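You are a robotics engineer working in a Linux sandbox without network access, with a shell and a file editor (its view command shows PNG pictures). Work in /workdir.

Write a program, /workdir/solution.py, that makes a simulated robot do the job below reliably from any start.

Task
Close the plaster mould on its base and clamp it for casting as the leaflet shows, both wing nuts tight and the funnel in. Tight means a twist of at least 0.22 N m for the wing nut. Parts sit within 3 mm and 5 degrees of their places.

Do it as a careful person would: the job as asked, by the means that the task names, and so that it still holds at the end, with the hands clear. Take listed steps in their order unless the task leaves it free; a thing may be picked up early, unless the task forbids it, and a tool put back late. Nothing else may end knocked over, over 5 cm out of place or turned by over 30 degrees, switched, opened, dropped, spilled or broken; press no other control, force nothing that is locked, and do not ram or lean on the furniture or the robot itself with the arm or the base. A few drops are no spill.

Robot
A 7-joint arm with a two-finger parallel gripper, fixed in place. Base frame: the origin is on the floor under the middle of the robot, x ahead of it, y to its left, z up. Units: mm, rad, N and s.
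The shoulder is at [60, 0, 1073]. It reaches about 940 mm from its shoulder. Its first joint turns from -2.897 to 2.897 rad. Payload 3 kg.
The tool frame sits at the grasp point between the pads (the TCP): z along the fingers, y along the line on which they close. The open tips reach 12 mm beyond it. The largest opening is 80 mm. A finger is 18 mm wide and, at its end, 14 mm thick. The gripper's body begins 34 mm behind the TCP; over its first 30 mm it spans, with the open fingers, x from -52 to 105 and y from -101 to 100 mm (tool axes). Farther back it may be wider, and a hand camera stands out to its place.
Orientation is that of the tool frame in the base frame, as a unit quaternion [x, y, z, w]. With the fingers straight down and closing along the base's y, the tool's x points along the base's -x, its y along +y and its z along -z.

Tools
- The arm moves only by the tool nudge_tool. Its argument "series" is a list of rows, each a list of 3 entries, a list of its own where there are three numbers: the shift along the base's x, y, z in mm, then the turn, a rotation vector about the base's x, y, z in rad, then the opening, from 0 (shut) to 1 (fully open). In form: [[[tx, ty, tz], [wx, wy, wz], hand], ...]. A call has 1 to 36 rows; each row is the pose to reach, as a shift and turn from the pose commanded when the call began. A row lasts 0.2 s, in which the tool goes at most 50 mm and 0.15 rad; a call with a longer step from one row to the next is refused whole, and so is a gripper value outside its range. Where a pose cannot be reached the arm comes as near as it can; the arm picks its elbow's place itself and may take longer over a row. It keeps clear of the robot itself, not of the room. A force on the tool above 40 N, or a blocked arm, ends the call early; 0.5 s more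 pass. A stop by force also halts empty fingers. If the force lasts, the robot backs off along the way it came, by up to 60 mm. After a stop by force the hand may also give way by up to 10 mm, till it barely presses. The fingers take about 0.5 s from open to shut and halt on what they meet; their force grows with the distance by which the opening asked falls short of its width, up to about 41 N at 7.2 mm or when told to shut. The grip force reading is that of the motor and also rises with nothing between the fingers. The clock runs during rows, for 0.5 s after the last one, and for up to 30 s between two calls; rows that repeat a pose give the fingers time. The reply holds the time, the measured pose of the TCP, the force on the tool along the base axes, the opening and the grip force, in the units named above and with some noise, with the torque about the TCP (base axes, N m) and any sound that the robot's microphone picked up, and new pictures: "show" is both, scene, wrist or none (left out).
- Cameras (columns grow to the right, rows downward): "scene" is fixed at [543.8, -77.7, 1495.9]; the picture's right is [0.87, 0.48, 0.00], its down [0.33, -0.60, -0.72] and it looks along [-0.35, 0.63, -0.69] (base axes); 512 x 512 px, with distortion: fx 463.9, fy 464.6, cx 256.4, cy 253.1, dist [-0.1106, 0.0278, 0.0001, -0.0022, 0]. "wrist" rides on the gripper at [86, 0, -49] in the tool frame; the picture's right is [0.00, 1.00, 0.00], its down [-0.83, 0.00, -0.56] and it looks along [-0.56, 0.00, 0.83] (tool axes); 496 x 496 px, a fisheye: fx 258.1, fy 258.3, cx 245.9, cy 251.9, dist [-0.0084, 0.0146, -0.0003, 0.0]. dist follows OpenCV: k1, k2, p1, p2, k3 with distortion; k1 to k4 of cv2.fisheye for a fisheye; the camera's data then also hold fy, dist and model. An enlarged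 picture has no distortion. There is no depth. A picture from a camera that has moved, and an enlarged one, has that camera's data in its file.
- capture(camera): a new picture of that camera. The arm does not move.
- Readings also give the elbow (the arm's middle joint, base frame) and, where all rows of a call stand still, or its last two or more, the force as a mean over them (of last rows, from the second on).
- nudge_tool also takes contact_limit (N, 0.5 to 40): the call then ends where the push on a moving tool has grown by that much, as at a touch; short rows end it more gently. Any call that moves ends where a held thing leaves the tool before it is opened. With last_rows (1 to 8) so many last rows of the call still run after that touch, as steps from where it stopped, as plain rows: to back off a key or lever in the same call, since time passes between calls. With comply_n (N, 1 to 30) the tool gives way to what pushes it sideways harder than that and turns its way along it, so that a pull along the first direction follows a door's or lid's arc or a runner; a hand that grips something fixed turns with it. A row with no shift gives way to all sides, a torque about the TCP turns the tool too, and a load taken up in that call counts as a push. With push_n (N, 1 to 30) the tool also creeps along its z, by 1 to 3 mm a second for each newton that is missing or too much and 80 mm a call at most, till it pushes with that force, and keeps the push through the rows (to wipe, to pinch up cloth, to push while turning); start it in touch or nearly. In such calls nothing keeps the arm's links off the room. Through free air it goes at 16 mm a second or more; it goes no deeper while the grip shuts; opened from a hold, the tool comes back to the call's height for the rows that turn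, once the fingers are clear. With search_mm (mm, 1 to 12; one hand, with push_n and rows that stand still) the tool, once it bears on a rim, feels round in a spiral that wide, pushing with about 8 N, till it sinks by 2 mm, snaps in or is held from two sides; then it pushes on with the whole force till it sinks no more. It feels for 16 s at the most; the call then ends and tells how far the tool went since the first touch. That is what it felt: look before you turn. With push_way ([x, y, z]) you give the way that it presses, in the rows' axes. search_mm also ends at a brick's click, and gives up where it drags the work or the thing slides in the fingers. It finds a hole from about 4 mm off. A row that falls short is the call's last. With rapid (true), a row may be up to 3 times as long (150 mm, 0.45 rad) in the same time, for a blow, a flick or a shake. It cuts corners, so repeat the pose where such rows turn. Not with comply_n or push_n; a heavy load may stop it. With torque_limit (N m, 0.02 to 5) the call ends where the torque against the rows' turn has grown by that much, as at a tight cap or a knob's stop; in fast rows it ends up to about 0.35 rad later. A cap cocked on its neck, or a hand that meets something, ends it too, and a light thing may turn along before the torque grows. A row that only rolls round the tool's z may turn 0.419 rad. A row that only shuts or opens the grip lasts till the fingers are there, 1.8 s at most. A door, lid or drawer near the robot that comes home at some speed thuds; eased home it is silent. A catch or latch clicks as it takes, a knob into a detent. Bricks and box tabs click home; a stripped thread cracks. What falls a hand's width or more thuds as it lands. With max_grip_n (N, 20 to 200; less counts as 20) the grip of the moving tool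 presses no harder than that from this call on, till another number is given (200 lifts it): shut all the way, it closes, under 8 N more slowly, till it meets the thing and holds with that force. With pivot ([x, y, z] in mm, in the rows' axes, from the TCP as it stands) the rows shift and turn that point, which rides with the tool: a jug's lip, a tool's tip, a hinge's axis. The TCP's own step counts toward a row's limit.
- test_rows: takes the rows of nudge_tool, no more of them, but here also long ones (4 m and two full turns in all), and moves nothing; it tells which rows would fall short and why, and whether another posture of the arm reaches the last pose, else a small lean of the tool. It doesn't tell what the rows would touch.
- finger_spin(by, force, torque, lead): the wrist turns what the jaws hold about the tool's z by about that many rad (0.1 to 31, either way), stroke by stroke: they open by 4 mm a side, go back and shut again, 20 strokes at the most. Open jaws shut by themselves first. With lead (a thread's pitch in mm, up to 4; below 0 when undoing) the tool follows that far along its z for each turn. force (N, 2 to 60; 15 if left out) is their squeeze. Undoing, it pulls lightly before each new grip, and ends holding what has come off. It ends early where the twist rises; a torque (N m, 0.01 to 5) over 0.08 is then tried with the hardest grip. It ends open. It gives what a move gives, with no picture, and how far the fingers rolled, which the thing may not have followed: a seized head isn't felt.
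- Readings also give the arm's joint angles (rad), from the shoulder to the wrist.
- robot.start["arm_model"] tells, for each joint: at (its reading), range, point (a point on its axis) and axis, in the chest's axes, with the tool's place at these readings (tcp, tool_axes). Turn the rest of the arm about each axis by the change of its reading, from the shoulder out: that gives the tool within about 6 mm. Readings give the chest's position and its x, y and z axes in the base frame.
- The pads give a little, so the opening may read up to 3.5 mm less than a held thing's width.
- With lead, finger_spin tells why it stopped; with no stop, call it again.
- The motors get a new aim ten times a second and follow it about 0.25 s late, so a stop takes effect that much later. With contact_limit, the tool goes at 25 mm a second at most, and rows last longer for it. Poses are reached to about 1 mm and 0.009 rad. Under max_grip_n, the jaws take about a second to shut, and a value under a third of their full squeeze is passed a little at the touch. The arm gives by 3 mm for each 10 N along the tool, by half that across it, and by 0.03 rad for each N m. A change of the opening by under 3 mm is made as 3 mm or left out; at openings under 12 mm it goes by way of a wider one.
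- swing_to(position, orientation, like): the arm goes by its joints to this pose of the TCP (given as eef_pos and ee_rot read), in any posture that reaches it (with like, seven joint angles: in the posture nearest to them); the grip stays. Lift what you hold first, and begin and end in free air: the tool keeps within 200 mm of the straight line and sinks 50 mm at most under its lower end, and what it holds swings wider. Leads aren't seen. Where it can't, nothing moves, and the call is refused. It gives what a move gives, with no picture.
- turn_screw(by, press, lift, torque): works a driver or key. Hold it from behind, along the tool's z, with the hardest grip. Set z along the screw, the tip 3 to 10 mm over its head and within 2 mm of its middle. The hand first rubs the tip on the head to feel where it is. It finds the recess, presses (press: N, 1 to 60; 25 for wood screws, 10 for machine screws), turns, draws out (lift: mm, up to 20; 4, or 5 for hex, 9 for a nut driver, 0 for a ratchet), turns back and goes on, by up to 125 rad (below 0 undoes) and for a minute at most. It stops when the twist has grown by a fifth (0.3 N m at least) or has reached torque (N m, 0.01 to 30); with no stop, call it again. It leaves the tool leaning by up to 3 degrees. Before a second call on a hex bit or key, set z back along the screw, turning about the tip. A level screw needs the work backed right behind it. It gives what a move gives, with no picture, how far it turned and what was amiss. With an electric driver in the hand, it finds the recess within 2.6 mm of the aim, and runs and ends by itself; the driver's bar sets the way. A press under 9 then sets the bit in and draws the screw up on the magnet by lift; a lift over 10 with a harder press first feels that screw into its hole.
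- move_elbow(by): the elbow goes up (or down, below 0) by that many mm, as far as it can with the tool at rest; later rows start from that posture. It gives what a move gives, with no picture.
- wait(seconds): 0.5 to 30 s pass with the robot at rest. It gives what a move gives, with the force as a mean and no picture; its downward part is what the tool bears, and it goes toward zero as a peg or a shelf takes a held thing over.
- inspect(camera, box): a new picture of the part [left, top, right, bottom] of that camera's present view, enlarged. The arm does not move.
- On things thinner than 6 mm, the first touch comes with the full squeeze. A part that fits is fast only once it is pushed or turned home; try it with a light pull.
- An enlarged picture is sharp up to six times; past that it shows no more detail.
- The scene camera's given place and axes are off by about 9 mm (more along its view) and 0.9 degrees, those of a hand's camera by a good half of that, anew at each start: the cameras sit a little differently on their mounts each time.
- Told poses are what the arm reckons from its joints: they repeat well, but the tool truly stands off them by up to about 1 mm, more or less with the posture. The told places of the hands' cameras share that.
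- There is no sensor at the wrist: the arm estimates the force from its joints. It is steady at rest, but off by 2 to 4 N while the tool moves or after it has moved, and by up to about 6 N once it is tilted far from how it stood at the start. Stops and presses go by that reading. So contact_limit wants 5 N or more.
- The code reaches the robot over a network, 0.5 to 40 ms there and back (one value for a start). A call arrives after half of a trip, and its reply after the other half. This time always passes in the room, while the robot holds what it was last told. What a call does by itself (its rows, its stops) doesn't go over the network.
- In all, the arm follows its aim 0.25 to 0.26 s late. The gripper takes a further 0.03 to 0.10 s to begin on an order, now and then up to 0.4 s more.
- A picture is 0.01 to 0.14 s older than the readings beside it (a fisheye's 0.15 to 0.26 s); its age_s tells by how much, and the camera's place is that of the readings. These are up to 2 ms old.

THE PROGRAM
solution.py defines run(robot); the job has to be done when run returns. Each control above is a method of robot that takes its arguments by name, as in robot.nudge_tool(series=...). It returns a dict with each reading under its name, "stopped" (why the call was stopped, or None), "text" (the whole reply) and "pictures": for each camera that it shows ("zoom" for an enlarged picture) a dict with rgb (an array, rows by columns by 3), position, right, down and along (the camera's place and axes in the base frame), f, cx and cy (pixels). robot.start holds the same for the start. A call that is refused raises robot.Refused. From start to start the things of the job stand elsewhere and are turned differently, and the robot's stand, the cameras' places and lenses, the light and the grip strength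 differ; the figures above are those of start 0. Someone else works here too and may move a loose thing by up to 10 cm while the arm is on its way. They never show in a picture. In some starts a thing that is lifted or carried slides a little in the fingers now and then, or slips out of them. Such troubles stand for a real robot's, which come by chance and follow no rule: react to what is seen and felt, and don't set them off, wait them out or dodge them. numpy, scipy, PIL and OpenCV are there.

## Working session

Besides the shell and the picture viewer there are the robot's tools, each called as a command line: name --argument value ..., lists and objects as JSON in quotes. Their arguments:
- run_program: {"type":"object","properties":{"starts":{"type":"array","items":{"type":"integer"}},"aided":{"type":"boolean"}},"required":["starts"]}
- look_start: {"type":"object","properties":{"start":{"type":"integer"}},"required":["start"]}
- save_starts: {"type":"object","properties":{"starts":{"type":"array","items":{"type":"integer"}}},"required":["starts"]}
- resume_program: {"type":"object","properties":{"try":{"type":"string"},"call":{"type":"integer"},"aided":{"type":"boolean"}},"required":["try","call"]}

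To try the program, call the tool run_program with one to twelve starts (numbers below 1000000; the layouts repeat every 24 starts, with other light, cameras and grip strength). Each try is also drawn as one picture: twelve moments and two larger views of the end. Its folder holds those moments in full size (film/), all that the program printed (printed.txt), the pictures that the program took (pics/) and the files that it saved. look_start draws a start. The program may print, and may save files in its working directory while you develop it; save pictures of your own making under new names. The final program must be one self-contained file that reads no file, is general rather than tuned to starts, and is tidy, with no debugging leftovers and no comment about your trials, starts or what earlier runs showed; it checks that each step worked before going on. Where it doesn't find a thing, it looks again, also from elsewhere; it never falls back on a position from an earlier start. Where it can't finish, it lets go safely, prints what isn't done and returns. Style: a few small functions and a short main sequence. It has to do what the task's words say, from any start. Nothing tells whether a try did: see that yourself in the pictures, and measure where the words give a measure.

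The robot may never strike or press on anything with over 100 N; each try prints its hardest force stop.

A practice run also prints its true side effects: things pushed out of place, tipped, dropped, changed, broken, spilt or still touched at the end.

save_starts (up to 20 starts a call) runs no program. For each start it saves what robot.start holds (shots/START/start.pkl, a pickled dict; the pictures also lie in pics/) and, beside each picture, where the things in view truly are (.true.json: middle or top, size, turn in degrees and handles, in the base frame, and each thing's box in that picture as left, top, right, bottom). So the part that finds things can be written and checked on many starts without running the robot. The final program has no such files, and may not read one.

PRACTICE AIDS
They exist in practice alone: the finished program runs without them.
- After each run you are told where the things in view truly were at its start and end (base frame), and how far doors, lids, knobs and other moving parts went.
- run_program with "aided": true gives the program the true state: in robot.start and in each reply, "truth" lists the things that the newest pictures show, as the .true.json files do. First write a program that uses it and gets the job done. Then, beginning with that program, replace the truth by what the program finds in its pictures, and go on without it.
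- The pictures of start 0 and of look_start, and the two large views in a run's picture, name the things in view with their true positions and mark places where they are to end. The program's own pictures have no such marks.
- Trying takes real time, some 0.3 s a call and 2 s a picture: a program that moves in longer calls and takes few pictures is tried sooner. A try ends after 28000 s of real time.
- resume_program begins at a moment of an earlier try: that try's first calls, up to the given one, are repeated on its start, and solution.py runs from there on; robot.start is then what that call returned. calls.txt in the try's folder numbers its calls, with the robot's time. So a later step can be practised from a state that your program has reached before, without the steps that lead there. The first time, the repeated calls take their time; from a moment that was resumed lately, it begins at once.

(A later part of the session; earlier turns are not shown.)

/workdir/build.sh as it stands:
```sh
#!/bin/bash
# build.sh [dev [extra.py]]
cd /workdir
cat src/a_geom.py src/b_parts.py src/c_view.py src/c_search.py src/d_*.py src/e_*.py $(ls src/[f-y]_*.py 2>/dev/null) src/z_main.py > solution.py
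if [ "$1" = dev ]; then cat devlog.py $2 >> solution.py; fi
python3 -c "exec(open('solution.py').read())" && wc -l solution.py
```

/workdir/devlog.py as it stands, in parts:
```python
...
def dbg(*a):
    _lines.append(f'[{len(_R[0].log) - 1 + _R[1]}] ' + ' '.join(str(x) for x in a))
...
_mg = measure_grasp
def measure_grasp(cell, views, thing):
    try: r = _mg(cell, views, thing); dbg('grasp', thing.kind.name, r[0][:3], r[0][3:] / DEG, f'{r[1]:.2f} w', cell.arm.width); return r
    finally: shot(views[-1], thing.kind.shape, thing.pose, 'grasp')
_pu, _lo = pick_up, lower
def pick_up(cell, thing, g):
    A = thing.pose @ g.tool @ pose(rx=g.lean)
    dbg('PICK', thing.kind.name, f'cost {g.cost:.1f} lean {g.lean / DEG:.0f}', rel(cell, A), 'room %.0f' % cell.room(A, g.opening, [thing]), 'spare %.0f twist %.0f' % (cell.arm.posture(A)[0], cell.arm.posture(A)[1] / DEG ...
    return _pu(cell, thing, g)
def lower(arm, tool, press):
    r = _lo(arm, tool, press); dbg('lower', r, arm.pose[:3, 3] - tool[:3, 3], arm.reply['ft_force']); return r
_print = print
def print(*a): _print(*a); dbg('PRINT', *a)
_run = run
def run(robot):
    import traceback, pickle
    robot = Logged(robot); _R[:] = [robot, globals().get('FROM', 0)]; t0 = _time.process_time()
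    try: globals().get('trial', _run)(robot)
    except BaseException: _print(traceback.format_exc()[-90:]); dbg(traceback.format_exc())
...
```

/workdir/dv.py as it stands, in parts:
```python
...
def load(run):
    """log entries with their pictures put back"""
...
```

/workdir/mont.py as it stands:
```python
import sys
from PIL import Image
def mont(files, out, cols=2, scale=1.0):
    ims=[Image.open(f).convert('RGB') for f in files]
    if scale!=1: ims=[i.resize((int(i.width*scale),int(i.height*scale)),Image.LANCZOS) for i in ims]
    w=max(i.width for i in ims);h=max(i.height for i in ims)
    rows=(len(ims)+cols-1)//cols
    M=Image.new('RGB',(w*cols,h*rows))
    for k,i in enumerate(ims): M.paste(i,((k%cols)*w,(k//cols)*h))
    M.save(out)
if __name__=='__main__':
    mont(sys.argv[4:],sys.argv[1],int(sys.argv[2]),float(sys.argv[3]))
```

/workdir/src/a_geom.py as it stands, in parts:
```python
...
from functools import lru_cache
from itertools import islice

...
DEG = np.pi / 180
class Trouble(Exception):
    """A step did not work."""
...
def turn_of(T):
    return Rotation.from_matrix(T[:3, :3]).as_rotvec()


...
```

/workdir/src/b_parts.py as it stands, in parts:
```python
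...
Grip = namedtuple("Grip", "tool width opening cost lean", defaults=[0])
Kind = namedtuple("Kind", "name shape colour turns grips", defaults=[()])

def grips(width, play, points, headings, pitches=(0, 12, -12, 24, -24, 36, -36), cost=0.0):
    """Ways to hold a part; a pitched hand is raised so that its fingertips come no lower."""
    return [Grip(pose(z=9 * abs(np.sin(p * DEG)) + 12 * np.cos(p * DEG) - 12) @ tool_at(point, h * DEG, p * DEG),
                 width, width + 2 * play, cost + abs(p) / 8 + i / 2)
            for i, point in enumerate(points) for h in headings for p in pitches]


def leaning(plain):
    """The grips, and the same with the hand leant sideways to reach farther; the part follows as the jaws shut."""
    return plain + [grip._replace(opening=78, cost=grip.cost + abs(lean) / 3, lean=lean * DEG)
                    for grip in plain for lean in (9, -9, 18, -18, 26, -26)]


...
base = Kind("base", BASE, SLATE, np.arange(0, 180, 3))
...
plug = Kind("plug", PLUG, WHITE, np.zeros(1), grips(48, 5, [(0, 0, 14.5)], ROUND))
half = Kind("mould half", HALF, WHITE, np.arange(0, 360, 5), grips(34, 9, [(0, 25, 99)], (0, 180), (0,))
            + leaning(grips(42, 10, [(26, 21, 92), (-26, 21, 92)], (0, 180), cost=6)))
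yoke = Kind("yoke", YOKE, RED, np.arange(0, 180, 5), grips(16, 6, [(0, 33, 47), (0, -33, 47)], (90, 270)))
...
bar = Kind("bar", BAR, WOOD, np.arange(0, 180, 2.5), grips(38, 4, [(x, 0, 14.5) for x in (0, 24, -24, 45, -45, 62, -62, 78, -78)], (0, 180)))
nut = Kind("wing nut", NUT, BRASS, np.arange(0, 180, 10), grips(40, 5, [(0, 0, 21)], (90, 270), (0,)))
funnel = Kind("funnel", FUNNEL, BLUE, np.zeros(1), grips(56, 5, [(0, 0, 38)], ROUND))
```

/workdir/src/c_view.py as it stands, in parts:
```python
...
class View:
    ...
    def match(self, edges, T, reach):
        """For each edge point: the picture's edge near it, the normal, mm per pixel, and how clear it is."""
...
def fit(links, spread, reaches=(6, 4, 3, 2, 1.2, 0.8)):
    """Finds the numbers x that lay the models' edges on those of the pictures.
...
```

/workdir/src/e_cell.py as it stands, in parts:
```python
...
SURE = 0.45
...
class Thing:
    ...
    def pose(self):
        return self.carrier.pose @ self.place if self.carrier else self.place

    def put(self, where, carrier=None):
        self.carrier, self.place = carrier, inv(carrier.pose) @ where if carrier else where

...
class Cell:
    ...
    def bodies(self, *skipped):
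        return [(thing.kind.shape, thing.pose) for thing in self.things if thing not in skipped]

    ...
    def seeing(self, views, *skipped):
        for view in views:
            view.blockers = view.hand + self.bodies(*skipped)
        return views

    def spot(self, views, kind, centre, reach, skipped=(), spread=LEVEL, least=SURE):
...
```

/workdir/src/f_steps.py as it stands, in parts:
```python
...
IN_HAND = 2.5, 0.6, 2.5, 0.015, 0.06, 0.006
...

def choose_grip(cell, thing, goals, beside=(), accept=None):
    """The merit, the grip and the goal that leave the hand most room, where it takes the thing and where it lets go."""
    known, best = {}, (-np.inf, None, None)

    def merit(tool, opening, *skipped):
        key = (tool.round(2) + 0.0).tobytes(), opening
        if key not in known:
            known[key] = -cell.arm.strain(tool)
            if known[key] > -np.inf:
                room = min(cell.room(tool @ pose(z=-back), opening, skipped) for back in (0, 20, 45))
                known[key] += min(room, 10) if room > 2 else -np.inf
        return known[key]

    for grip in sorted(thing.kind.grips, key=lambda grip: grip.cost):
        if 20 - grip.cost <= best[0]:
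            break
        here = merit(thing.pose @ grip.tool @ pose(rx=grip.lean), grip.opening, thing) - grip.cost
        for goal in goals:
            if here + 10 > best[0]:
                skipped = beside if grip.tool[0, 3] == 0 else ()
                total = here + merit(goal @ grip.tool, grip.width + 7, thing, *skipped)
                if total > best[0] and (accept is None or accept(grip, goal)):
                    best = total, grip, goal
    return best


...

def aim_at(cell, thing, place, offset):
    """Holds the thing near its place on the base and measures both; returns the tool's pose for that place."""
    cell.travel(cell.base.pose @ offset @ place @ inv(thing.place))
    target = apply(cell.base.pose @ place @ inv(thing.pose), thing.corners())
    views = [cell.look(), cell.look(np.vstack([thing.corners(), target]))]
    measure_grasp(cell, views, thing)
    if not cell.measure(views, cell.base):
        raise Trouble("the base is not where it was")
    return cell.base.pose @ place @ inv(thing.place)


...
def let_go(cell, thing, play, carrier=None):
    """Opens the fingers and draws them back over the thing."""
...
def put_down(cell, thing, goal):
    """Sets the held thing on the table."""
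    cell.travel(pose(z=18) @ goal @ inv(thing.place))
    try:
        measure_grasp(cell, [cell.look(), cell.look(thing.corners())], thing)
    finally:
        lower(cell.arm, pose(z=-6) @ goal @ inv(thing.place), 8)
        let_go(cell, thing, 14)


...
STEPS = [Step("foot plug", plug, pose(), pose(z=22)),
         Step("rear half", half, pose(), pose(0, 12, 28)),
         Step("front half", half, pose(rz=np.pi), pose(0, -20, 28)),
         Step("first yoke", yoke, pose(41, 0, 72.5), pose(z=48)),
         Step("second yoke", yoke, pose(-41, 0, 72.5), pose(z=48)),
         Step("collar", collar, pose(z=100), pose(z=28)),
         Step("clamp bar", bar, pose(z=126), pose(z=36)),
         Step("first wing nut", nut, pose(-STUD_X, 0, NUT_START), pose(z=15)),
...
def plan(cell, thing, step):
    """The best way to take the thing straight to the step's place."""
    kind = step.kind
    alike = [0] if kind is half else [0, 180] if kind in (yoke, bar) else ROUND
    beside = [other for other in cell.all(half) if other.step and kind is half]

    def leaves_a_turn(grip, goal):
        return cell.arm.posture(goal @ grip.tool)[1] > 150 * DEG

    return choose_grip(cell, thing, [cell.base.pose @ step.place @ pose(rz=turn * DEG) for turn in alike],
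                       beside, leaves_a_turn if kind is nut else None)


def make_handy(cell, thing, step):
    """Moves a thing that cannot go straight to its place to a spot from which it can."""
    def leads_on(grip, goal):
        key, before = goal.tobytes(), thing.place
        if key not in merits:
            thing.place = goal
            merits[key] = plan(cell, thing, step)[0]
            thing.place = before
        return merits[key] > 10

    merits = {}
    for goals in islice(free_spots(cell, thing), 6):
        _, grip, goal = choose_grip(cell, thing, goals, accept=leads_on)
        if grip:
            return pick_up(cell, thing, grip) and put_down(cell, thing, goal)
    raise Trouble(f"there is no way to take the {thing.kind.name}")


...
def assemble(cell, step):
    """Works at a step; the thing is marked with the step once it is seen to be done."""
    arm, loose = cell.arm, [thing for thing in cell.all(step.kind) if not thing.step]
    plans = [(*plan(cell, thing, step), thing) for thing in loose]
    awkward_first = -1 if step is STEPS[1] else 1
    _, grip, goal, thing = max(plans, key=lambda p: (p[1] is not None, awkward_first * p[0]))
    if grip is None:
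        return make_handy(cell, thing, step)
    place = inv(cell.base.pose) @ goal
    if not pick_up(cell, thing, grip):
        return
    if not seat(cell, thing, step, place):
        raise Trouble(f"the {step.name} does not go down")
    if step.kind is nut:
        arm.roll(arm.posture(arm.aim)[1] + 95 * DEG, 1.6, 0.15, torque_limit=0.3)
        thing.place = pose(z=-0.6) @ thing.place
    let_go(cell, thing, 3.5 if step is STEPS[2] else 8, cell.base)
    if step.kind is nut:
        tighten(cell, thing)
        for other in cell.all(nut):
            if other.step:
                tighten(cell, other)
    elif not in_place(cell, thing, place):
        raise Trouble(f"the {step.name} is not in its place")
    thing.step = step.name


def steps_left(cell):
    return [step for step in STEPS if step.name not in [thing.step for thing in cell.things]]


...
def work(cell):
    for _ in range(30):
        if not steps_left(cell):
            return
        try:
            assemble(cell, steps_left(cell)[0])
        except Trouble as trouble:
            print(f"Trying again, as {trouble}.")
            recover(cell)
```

```bash
cd /workdir && grep -v "measure base  0.[6-9]\|measure wing" runs/017_start6/dbg.txt | cut -c1-170 | sed -n '3,45p'; echo; grep -n "FAILED" runs/017_start6/dbg.txt; grep -v "measure base  0.[6-9]\|measure wing" runs/017_start9/dbg.txt | cut -c1-170 | sed -n '3,32p'
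```

```text
[19] spot leaflet 3 0.50 next 0.49 [ 28.  307.4 -18. ] yaw 2.3 tilt 0.0 
[19] spot bar 3 0.79 next 0.45 [  92.4 -141.9  -18. ] yaw 169.2 tilt 0.0 
[19] spot rest 3 0.69 next 0.50 [-197.4  -64.2  -18. ] yaw -1.2 tilt 0.0 
[19] spot mould half 3 0.79 next 0.77 [256.9 110.5 -18. ] yaw 154.9 tilt 0.0 
[19] spot mould half 3 0.77 next 0.31 [-274.8   95.   -18. ] yaw -150.3 tilt 0.0 
[19] spot yoke 3 0.77 next 0.75 [181.7 -78.3 -18. ] yaw 90.1 tilt 0.0 
[19] spot yoke 3 0.75 next 0.57 [287.3 -46.7 -18. ] yaw -0.3 tilt 0.0 
[19] spot collar 3 0.66 next 0.34 [-259.6 -197.7  -18. ] yaw -0.0 tilt 0.0 
[19] spot plug 3 0.75 next 0.36 [-101.5 -143.4  -18. ] yaw -0.0 tilt 0.0 
[19] spot funnel 3 0.60 next 0.30 [-247.6  -63.3   12. ] yaw -1.2 tilt 0.0 
[19] spot wing nut 3 0.72 next 0.60 [-137.5  -65.3   12. ] yaw 89.3 tilt 0.0 
[19] spot wing nut 3 0.73 next 0.59 [-185.7  -64.5   12. ] yaw 89.7 tilt 0.0 
[19] PICK plug cost 0.0 lean 0 [-101.5 -143.4   -3.5] yaw 75.0 tilt 0.0 room 11 spare 185 twist 139
[21] spot plug 1 0.88 next 0.24 [-102.3 -143.7  -18.6] yaw -0.0 tilt 0.0 
[28] grasp plug [ 0.5  0.  -0.1] [ 0.1 -0.2  0. ] 0.77 w 46.4
[30] lower True [ 0.4  0.7 -0.4] [2.1, -3.6, 8.5]
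[35] measure plug  0.88 by [ 0.2 -0.1 -0.3] [ 0.2 -0.1  0. ] [-0.3  0.5 -0.7] yaw -105.3 tilt 0.2 
[35] PICK mould half cost 15.2 lean 26 [-241.8   89.8   74. ] yaw 29.7 tilt 26.0 room 23 spare 1 twist 93
[37] spot mould half 1 0.94 next 0.44 [-275.2   96.7  -19.2] yaw -150.3 tilt 0.0 
[45] grasp mould half [-0.7 -0.3 -1.3] [0.1 3.9 0.1] 0.47 w 41.9
[48] lower False [ 3.2  7.3 10.2] [2.5, -0.6, -4.8]
[48] PRINT Trying again, as the rear half does not go down.
[52] grasp mould half [-1.7  0.2 -0.6] [ 0.2  0.3 -0.1] 0.50 w 41.9
[53] lower False [ 0.9  1.1 17.2] [1.4, -0.1, -3.6]
[62] PICK mould half cost 6.5 lean 0 [271.2  79.7  73.9] yaw -25.4 tilt 0.1 room 4 spare 24 twist 73
[64] spot mould half 1 0.93 next 0.39 [257.1 109.7 -19.4] yaw 154.7 tilt 0.1 
[71] grasp mould half [-0.3 -0.1 -0.4] [0.1 0.1 0.1] 0.95 w 41.9
[74] lower True [ 0.3 -0.2 -0.3] [-0.2, -0.8, 3.0]
[79] measure mould half  0.93 by [ 0.1 -0.3  0.2] [ 0.2 -0.   0.1] [ 1.1 -0.6 -0.2] yaw 0.0 tilt 0.0 
[79] PICK mould half cost 0.0 lean 0 [178.7  25.6  92.8] yaw -150.0 tilt 0.4 room 8 spare 85 twist -59
[81] spot mould half 1 0.31 next 0.29 [184.8   1.4  -5.8] yaw 32.1 tilt 0.1 NONE
[82] spot mould half 1 0.35 next 0.34 [127.7 -44.   -6.1] yaw 89.8 tilt 0.2 NONE
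[82] PRINT Trying again, as the mould half is not where it was.
[88] spot mould half 3 0.79 next 0.54 [192.7   3.4 -18.1] yaw 30.5 tilt 0.2 
[88] PICK mould half cost 0.0 lean 0 [180.1  24.6  81. ] yaw -149.5 tilt 0.2 room 10 spare 87 twist -58
[90] spot mould half 1 0.92 next 0.35 [191.2   3.8 -17.5] yaw 30.6 tilt 0.2 
[97] grasp mould half [-0.5 -0.3  0.4] [-0.7 -0.   0.6] 0.86 w 33.3
[100] lower True [ 0.2 -0.2 -0.6] [2.2, -1.8, -1.9]
[105] measure mould half  0.81 by [ 0.4  0.3 -0.8] [ 0.1 -0.3 -0.4] [ 0.3 -0.2 -1.3] yaw 179.7 tilt 0.1 
[105] PICK yoke cost 0.0 lean 0 [148.5 -79.2  27.1] yaw -0.1 tilt 0.1 room 21 spare 186 twist 89
[107] spot yoke 1 0.89 next 0.77 [180.8 -79.4 -21.1] yaw 89.9 tilt 0.1 
[114] grasp yoke [ 0.2 -0.   0.2] [0.2 0.1 0. ] 0.93 w 15.4
[116] lower True [ 0.2  0.5 -0.6] [0.1, -3.2, 6.7]

73:[163] measure base  0.00 by [ 0.1  1.2 -0. ] [ 0.2 -0.1  0. ]  FAILED
[5] spot base 1 0.75 next 0.33 [461.9 567.1 778.3] yaw -45.1 tilt 0.5 
[21] spot leaflet 3 0.47 next 0.43 [ 14.4 305.8 -18. ] yaw -6.0 tilt 0.0 
[21] spot bar 3 0.81 next 0.46 [   8.6 -147.4  -18. ] yaw 9.6 tilt 0.0 
[21] spot rest 3 0.73 next 0.46 [-226.3  -29.4  -18. ] yaw 164.1 tilt 0.0 
[21] spot mould half 3 0.82 next 0.79 [  0.3 109.  -18. ] yaw -2.2 tilt 0.0 
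[21] spot mould half 3 0.79 next 0.24 [-238.9   84.8  -18. ] yaw -57.1 tilt 0.0 
[21] spot yoke 3 0.74 next 0.72 [295.8 -76.4 -18. ] yaw 88.2 tilt 0.0 
[21] spot yoke 3 0.72 next 0.53 [168.2 -27.1 -18. ] yaw 138.4 tilt 0.0 
[21] spot collar 3 0.65 next 0.41 [-325.6 -130.1  -18. ] yaw -0.0 tilt 0.0 
[21] spot plug 3 0.73 next 0.40 [-182.8 -127.8  -18. ] yaw -0.0 tilt 0.0 
[21] spot funnel 3 0.53 next 0.29 [-274.1  -15.6   12. ] yaw 164.1 tilt 0.0 
[21] spot wing nut 3 0.75 next 0.63 [-168.8  -45.7   12. ] yaw -106.2 tilt 0.0 
[21] spot wing nut 3 0.75 next 0.60 [-214.9  -32.6   12. ] yaw -105.7 tilt 0.0 
[21] PICK plug cost 0.0 lean 0 [-182.8 -127.8   -3.5] yaw -60.0 tilt 0.0 room 16 spare 159 twist 3
[23] spot plug 1 0.88 next 0.23 [-184.1 -127.3  -18.8] yaw -0.0 tilt 0.0 
[30] grasp plug [ 0.2 -0.  -0.8] [ 0.1 -0.2  0. ] 0.80 w 46.4
[32] lower True [ 0.4  1.  -0.2] [-2.4, -4.6, 9.3]
[37] measure plug  0.85 by [ 0.   0.3 -0.1] [ 0.  -0.1 -0. ] [-0.1  0.9 -0.3] yaw -75.2 tilt 0.1 
[37] PICK mould half cost 7.5 lean 0 [-207.2   73.5   75.7] yaw -56.9 tilt 12.0 room 30 spare 14 twist 12
[39] spot mould half 1 0.90 next 0.30 [-240.    85.3  -17.9] yaw -57.0 tilt 0.1 
[46] grasp mould half [-0.4 -0.1 -0.1] [-0.  -0.2 -0.1] 0.95 w 42.1
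[49] lower True [ 0.1  0.2 -0.4] [-0.3, 1.2, -2.8]
[54] measure mould half  0.89 by [ 0.2 -0.4  0.3] [-0.1 -0.1  0. ] [ 0.  -0.1 -0.1] yaw -0.2 tilt 0.1 
[54] PRINT Trying again, as there is no way to take the mould half.
[60] PRINT Trying again, as there is no way to take the mould half.
[66] PRINT Trying again, as there is no way to take the mould half.
[72] PRINT Trying again, as there is no way to take the mould half.
[78] PRINT Trying again, as there is no way to take the mould half.
[84] PRINT Trying again, as there is no way to take the mould half.
[90] PRINT Trying again, as there is no way to take the mould half.
```

```bash
cd /workdir && python3 - <<'E'
import dv
L=dv.load('017_start6')
for i in range(36,50):
    n,k,r=L[i]
    print(i,n,r.get('eef_pos'),r.get('gripper_width'),r.get('ft_force'),r.get('moment'),[(t['centre'],t['yaw'],t['tilt']) for t in r.get('truth') or [] if 'half' in t['name'] and t['centre'][0]<600])
L=dv.load('017_start2')
for i in range(37,46):
    n,k,r=L[i]
    print(i,n,r.get('eef_pos'),r.get('gripper_width'),r.get('ft_force'),r.get('moment'),[(t['centre'],t['yaw'],t['tilt']) for t in r.get('truth') or [] if 'half' in t['name'] and t['centre'][0]<500])
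E
python3 mont.py v/a.png 4 0.7 runs/017_start6/dbg_037* runs/017_start6/dbg_045* runs/017_start6/dbg_052* runs/017_start2/dbg_044* runs/017_start6/dbg_163* runs/017_start2/dbg_255*
```

```text
36 nudge_tool [319.6, 821.3, 901.4] 78.4 [2.3, 0.6, -1.1] [0.03, 0.24, 0.09] [([299.0, 846.0, 802.0], 165.0, 0)]
37 inspect None None None None [([299.0, 846.0, 802.0], 165.0, 0)]
38 nudge_tool [320.1, 822.0, 871.1] 78.4 [1.7, -2.9, -2.7] [0.43, 0.24, 0.22] [([299.0, 846.0, 802.0], 165.0, 0)]
39 nudge_tool [325.2, 836.8, 841.4] 78.4 [-0.9, -2.8, 0.4] [0.28, -0.03, -0.15] [([299.0, 846.0, 802.0], 165.0, 0)]
40 nudge_tool [325.2, 836.8, 848.2] 46.7 [-0.2, -3.3, 8.6] [-0.13, 0.05, -0.27] [([302.0, 857.0, 806.0], 164.0, 12)]
41 nudge_tool [323.7, 833.9, 860.1] 42.2 [2.2, -0.9, -8.1] [0.19, 0.13, -0.11] [([308.0, 863.0, 816.0], 162.0, 25)]
42 nudge_tool [422.6, 666.5, 1026.2] 41.9 [0.4, -0.9, -5.6] [-0.03, 0.09, -0.16] [([444.0, 654.0, 977.0], -18.0, 4)]
43 nudge_tool [437.2, 642.7, 891.2] 41.9 [2.0, -0.4, 2.8] [-0.15, 0.18, 0.24] [([452.0, 624.0, 840.0], -45.0, 5)]
44 capture None None None None [([452.0, 624.0, 840.0], -45.0, 5)]
45 inspect None None None None [([452.0, 624.0, 840.0], -45.0, 5)]
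46 nudge_tool [431.4, 642.5, 868.7] 41.9 [-1.1, -2.2, 15.0] [0.2, 0.22, 0.11] [([449.0, 621.0, 820.0], -45.0, 0)]
47 nudge_tool [430.2, 641.7, 868.9] 41.9 [0.7, -1.8, -3.5] [0.26, 0.21, -0.01] [([448.0, 621.0, 821.0], -45.0, 0)]
48 nudge_tool [430.7, 641.4, 868.9] 41.9 [2.5, -0.6, -4.8] [0.08, 0.28, 0.01] [([449.0, 620.0, 821.0], -45.0, 0)]
49 nudge_tool [430.8, 642.0, 913.0] 41.9 [1.4, -0.8, -7.1] [0.27, 0.34, -0.29] [([449.0, 621.0, 865.0], -45.0, 1)]
37 inspect None None None None [([226.0, 834.0, 802.0], 44.0, 0)]
38 nudge_tool [237.9, 841.5, 871.4] 78.2 [-0.9, -0.8, -1.1] [0.1, 0.0, -0.01] [([226.0, 834.0, 802.0], 44.0, 0)]
39 nudge_tool [243.3, 852.6, 843.1] 78.2 [-1.1, -0.8, 0.9] [0.1, -0.13, 0.07] [([226.0, 834.0, 802.0], 44.0, 0)]
40 nudge_tool [243.2, 852.6, 843.4] 45.0 [-0.1, -0.9, 1.0] [0.21, -0.07, -0.03] [([226.0, 834.0, 803.0], 44.0, 1)]
41 nudge_tool [242.9, 852.2, 862.8] 42.0 [-0.7, -1.3, -4.1] [0.13, -0.19, 0.15] [([227.0, 841.0, 817.0], 46.0, 14)]
42 nudge_tool [367.6, 570.1, 889.9] 42.0 [1.1, 0.9, -3.6] [-0.18, 0.14, -0.06] [([352.0, 583.0, 844.0], -45.0, 10)]
43 capture None None None None [([352.0, 583.0, 844.0], -45.0, 10)]
44 inspect None None None None [([352.0, 583.0, 844.0], -45.0, 10)]
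45 nudge_tool [365.1, 566.9, 863.3] 42.0 [0.3, 0.0, -4.2] [-0.16, -0.02, 0.03] [([343.0, 586.0, 823.0], -45.0, 2)]
```

View /workdir/v/a.png

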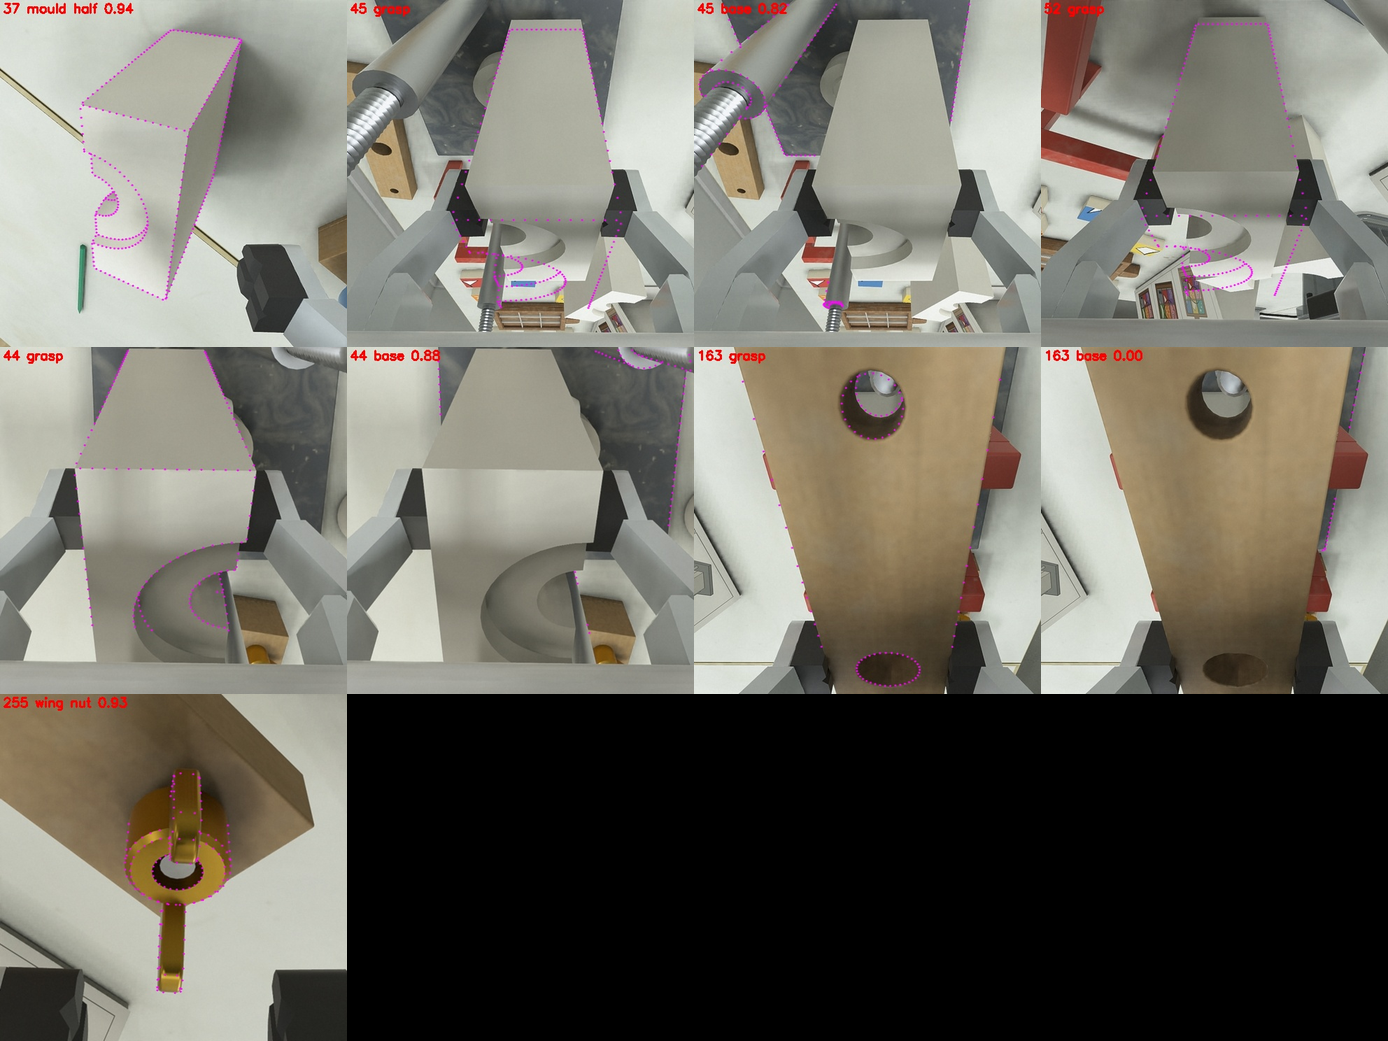

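```bash
cd /workdir && python3 - <<'E'
p='src/b_parts.py'; s=open(p).read()
s=s.replace('Kind = namedtuple("Kind", "name shape colour turns grips", defaults=[()])','Kind = namedtuple("Kind", "name shape colour turns grips rough_grips", defaults=[[], []])')
s=s.replace('''grips(34, 9, [(0, 25, 99)], (0, 180), (0,))
            + leaning(grips(42, 10, [(26, 21, 92), (-26, 21, 92)], (0, 180), cost=6)))''','''grips(34, 9, [(0, 25, 99)], (0, 180), (0,)),
            leaning(grips(42, 10, [(23, 21, 87), (-23, 21, 87)], (0, 180), cost=6)))''')
s=s.replace("grips(40, 5, [(0, 0, 21)], (90, 270), (0,)))","grips(40, 5, [(0, 0, 21)], (90, 270), (0,)),\n           grips(40, 5, [(0, 0, 21)], (90, 270)) + grips(18, 4, [(0, 0, 14)], (0, 180)))")
open(p,'w').write(s)

p='src/e_cell.py'; s=open(p).read()
s=s.replace('''        for view in views:
            view.blockers = view.hand + self.bodies(*skipped)
        return views
''','''        for view in views:
            view.blockers = view.hand + self.bodies(*skipped)
        return views
''')
open(p,'w').write(s)

p='src/f_steps.py'; s=open(p).read()
s=s.replace("def choose_grip(cell, thing, goals, beside=(), accept=None):","def choose_grip(cell, thing, grips, goals, beside=(), accept=None):")
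s=s.replace("for grip in sorted(thing.kind.grips, key","for grip in sorted(grips, key")
s=s.replace('''                skipped = beside if grip.tool[0, 3] == 0 else ()
                total = here + merit(goal @ grip.tool, grip.width + 7, thing, *skipped)''','''                total = here + merit(goal @ grip.tool, grip.width + 7, thing, *beside)''')
s=s.replace('''    return choose_grip(cell, thing, [cell.base.pose @ step.place @ pose(rz=turn * DEG) for turn in alike],
                       beside,''','''    return choose_grip(cell, thing, kind.grips, [cell.base.pose @ step.place @ pose(rz=turn * DEG) for turn in alike],
                       beside,''')
s=s.replace("choose_grip(cell, thing, goals, accept=leads_on)","choose_grip(cell, thing, thing.kind.grips + thing.kind.rough_grips, goals, accept=leads_on)")
a=s.index('def measure_grasp'); b=s.index('def aim_at')
s=s[:a]+'''def measure_grasp(cell, views, thing):
    """Corrects where the thing sits in the fingers, also if it has slid or swung between them."""
    best = 0, None
    for slide, swing in product((0, 9, 18), (0, 0.2, -0.2)):
        guess = pose(z=slide, ry=swing) @ thing.place
        x, support = fit([(view, thing.kind.shape, lambda x: inv(cell.mount) @ pose(*x) @ guess)
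                          for view in cell.seeing(views, thing)], IN_HAND, (8, 5, 3, 2, 1.2, 0.8))
        best = max(best, (support, pose(*x) @ guess), key=lambda fitted: fitted[0])
        if support > 0.75:
            break
    if best[0] < SURE:
        raise Trouble(f"the {thing.kind.name} is not seen in the fingers")
    thing.place = best[1]
    return best[0]


'''+s[b:]
s=s.replace('''        lower(cell.arm, pose(z=-6) @ goal @ inv(thing.place), 8)
        let_go(cell, thing, 14)
''','''        lower(cell.arm, pose(z=-6) @ goal @ inv(thing.place), 10)
        let_go(cell, thing, 14)
        thing.put(pose(*thing.pose[:2, 3] - goal[:2, 3]) @ goal)
''')
s=s.replace('pose(z=126), pose(z=36))','pose(z=126), pose(0, -45, 37))')
s=s.replace('''    awkward_first = -1 if step is STEPS[1] else 1
    _, grip, goal, thing = max(plans, key=lambda p: (p[1] is not None, awkward_first * p[0]))
    if grip is None:
''','''    _, grip, goal, thing = max(plans, key=lambda p: np.inf if step.kind is half and p[1] is None else p[0])
    if grip is None:
''')
s=s.replace('''    for _ in range(30):
        if not steps_left(cell):
            return
''','''    troubles = 0
    for _ in range(40):
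        if not steps_left(cell) or troubles > 5:
            return
''')
s=s.replace('''            print(f"Trying again, as {trouble}.")
''','''            print(f"Trying again, as {trouble}.")
            troubles += 1
''')
open(p,'w').write(s)
p='src/a_geom.py'; s=open(p).read()
s=s.replace("import islice","import islice, product"); open(p,'w').write(s)
p='devlog.py'; s=open(p).read()
s=s.replace("try: r = _mg(cell, views, thing); dbg('grasp', thing.kind.name, r[0][:3], r[0][3:] / DEG, f'{r[1]:.2f} w', cell.arm.width); return r",
"""P = thing.place
    try: r = _mg(cell, views, thing); D = thing.place @ inv(P); dbg('grasp', thing.kind.name, D[:3, 3], turn_of(D) / DEG, f'{r:.2f} w', cell.arm.width); return r""")
open(p,'w').write(s)
E
cat > summ.py <<'E'
"""summ.py NNN: brief of each try of a run_program call"""
import sys, glob, re
for d in sorted(glob.glob(f'/workdir/runs/{sys.argv[1]}_start*'), key=lambda d: int(d.split('start')[-1])):
    L = open(d + '/dbg.txt').read().split('\n'); print('==', d.split('/')[-1], L[-2])
    for l in L:
        odd = any(k in l for k in ('FAILED', 'NONE', 'PRINT', 'Error', 'Trouble')) or ('stopped' in l and 'torque' not in l)
        m = re.match(r'\[\d+\] grasp .*?\[(.*?)\] \[(.*?)\] (\S+)', l)
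        if m: odd = max(abs(float(v)) for v in m[1].split()) > 2.5 or max(abs(float(v)) for v in m[2].split()) > 2 or float(m[3]) < 0.72
        m = re.match(r'\[\d+\] PICK .* cost (\S+)', l)
        if m: odd = float(m[1]) >= 6
        m = re.match(r'\[\d+\] measure base  (\S+) by \[(.*?)\]', l)
        if m: odd = float(m[1]) < .55 or max(abs(float(v)) for v in m[2].split()) > 1.5
        if odd: print('  ', l[:150])
E
./build.sh dev
```

```text
1142 solution.py
```

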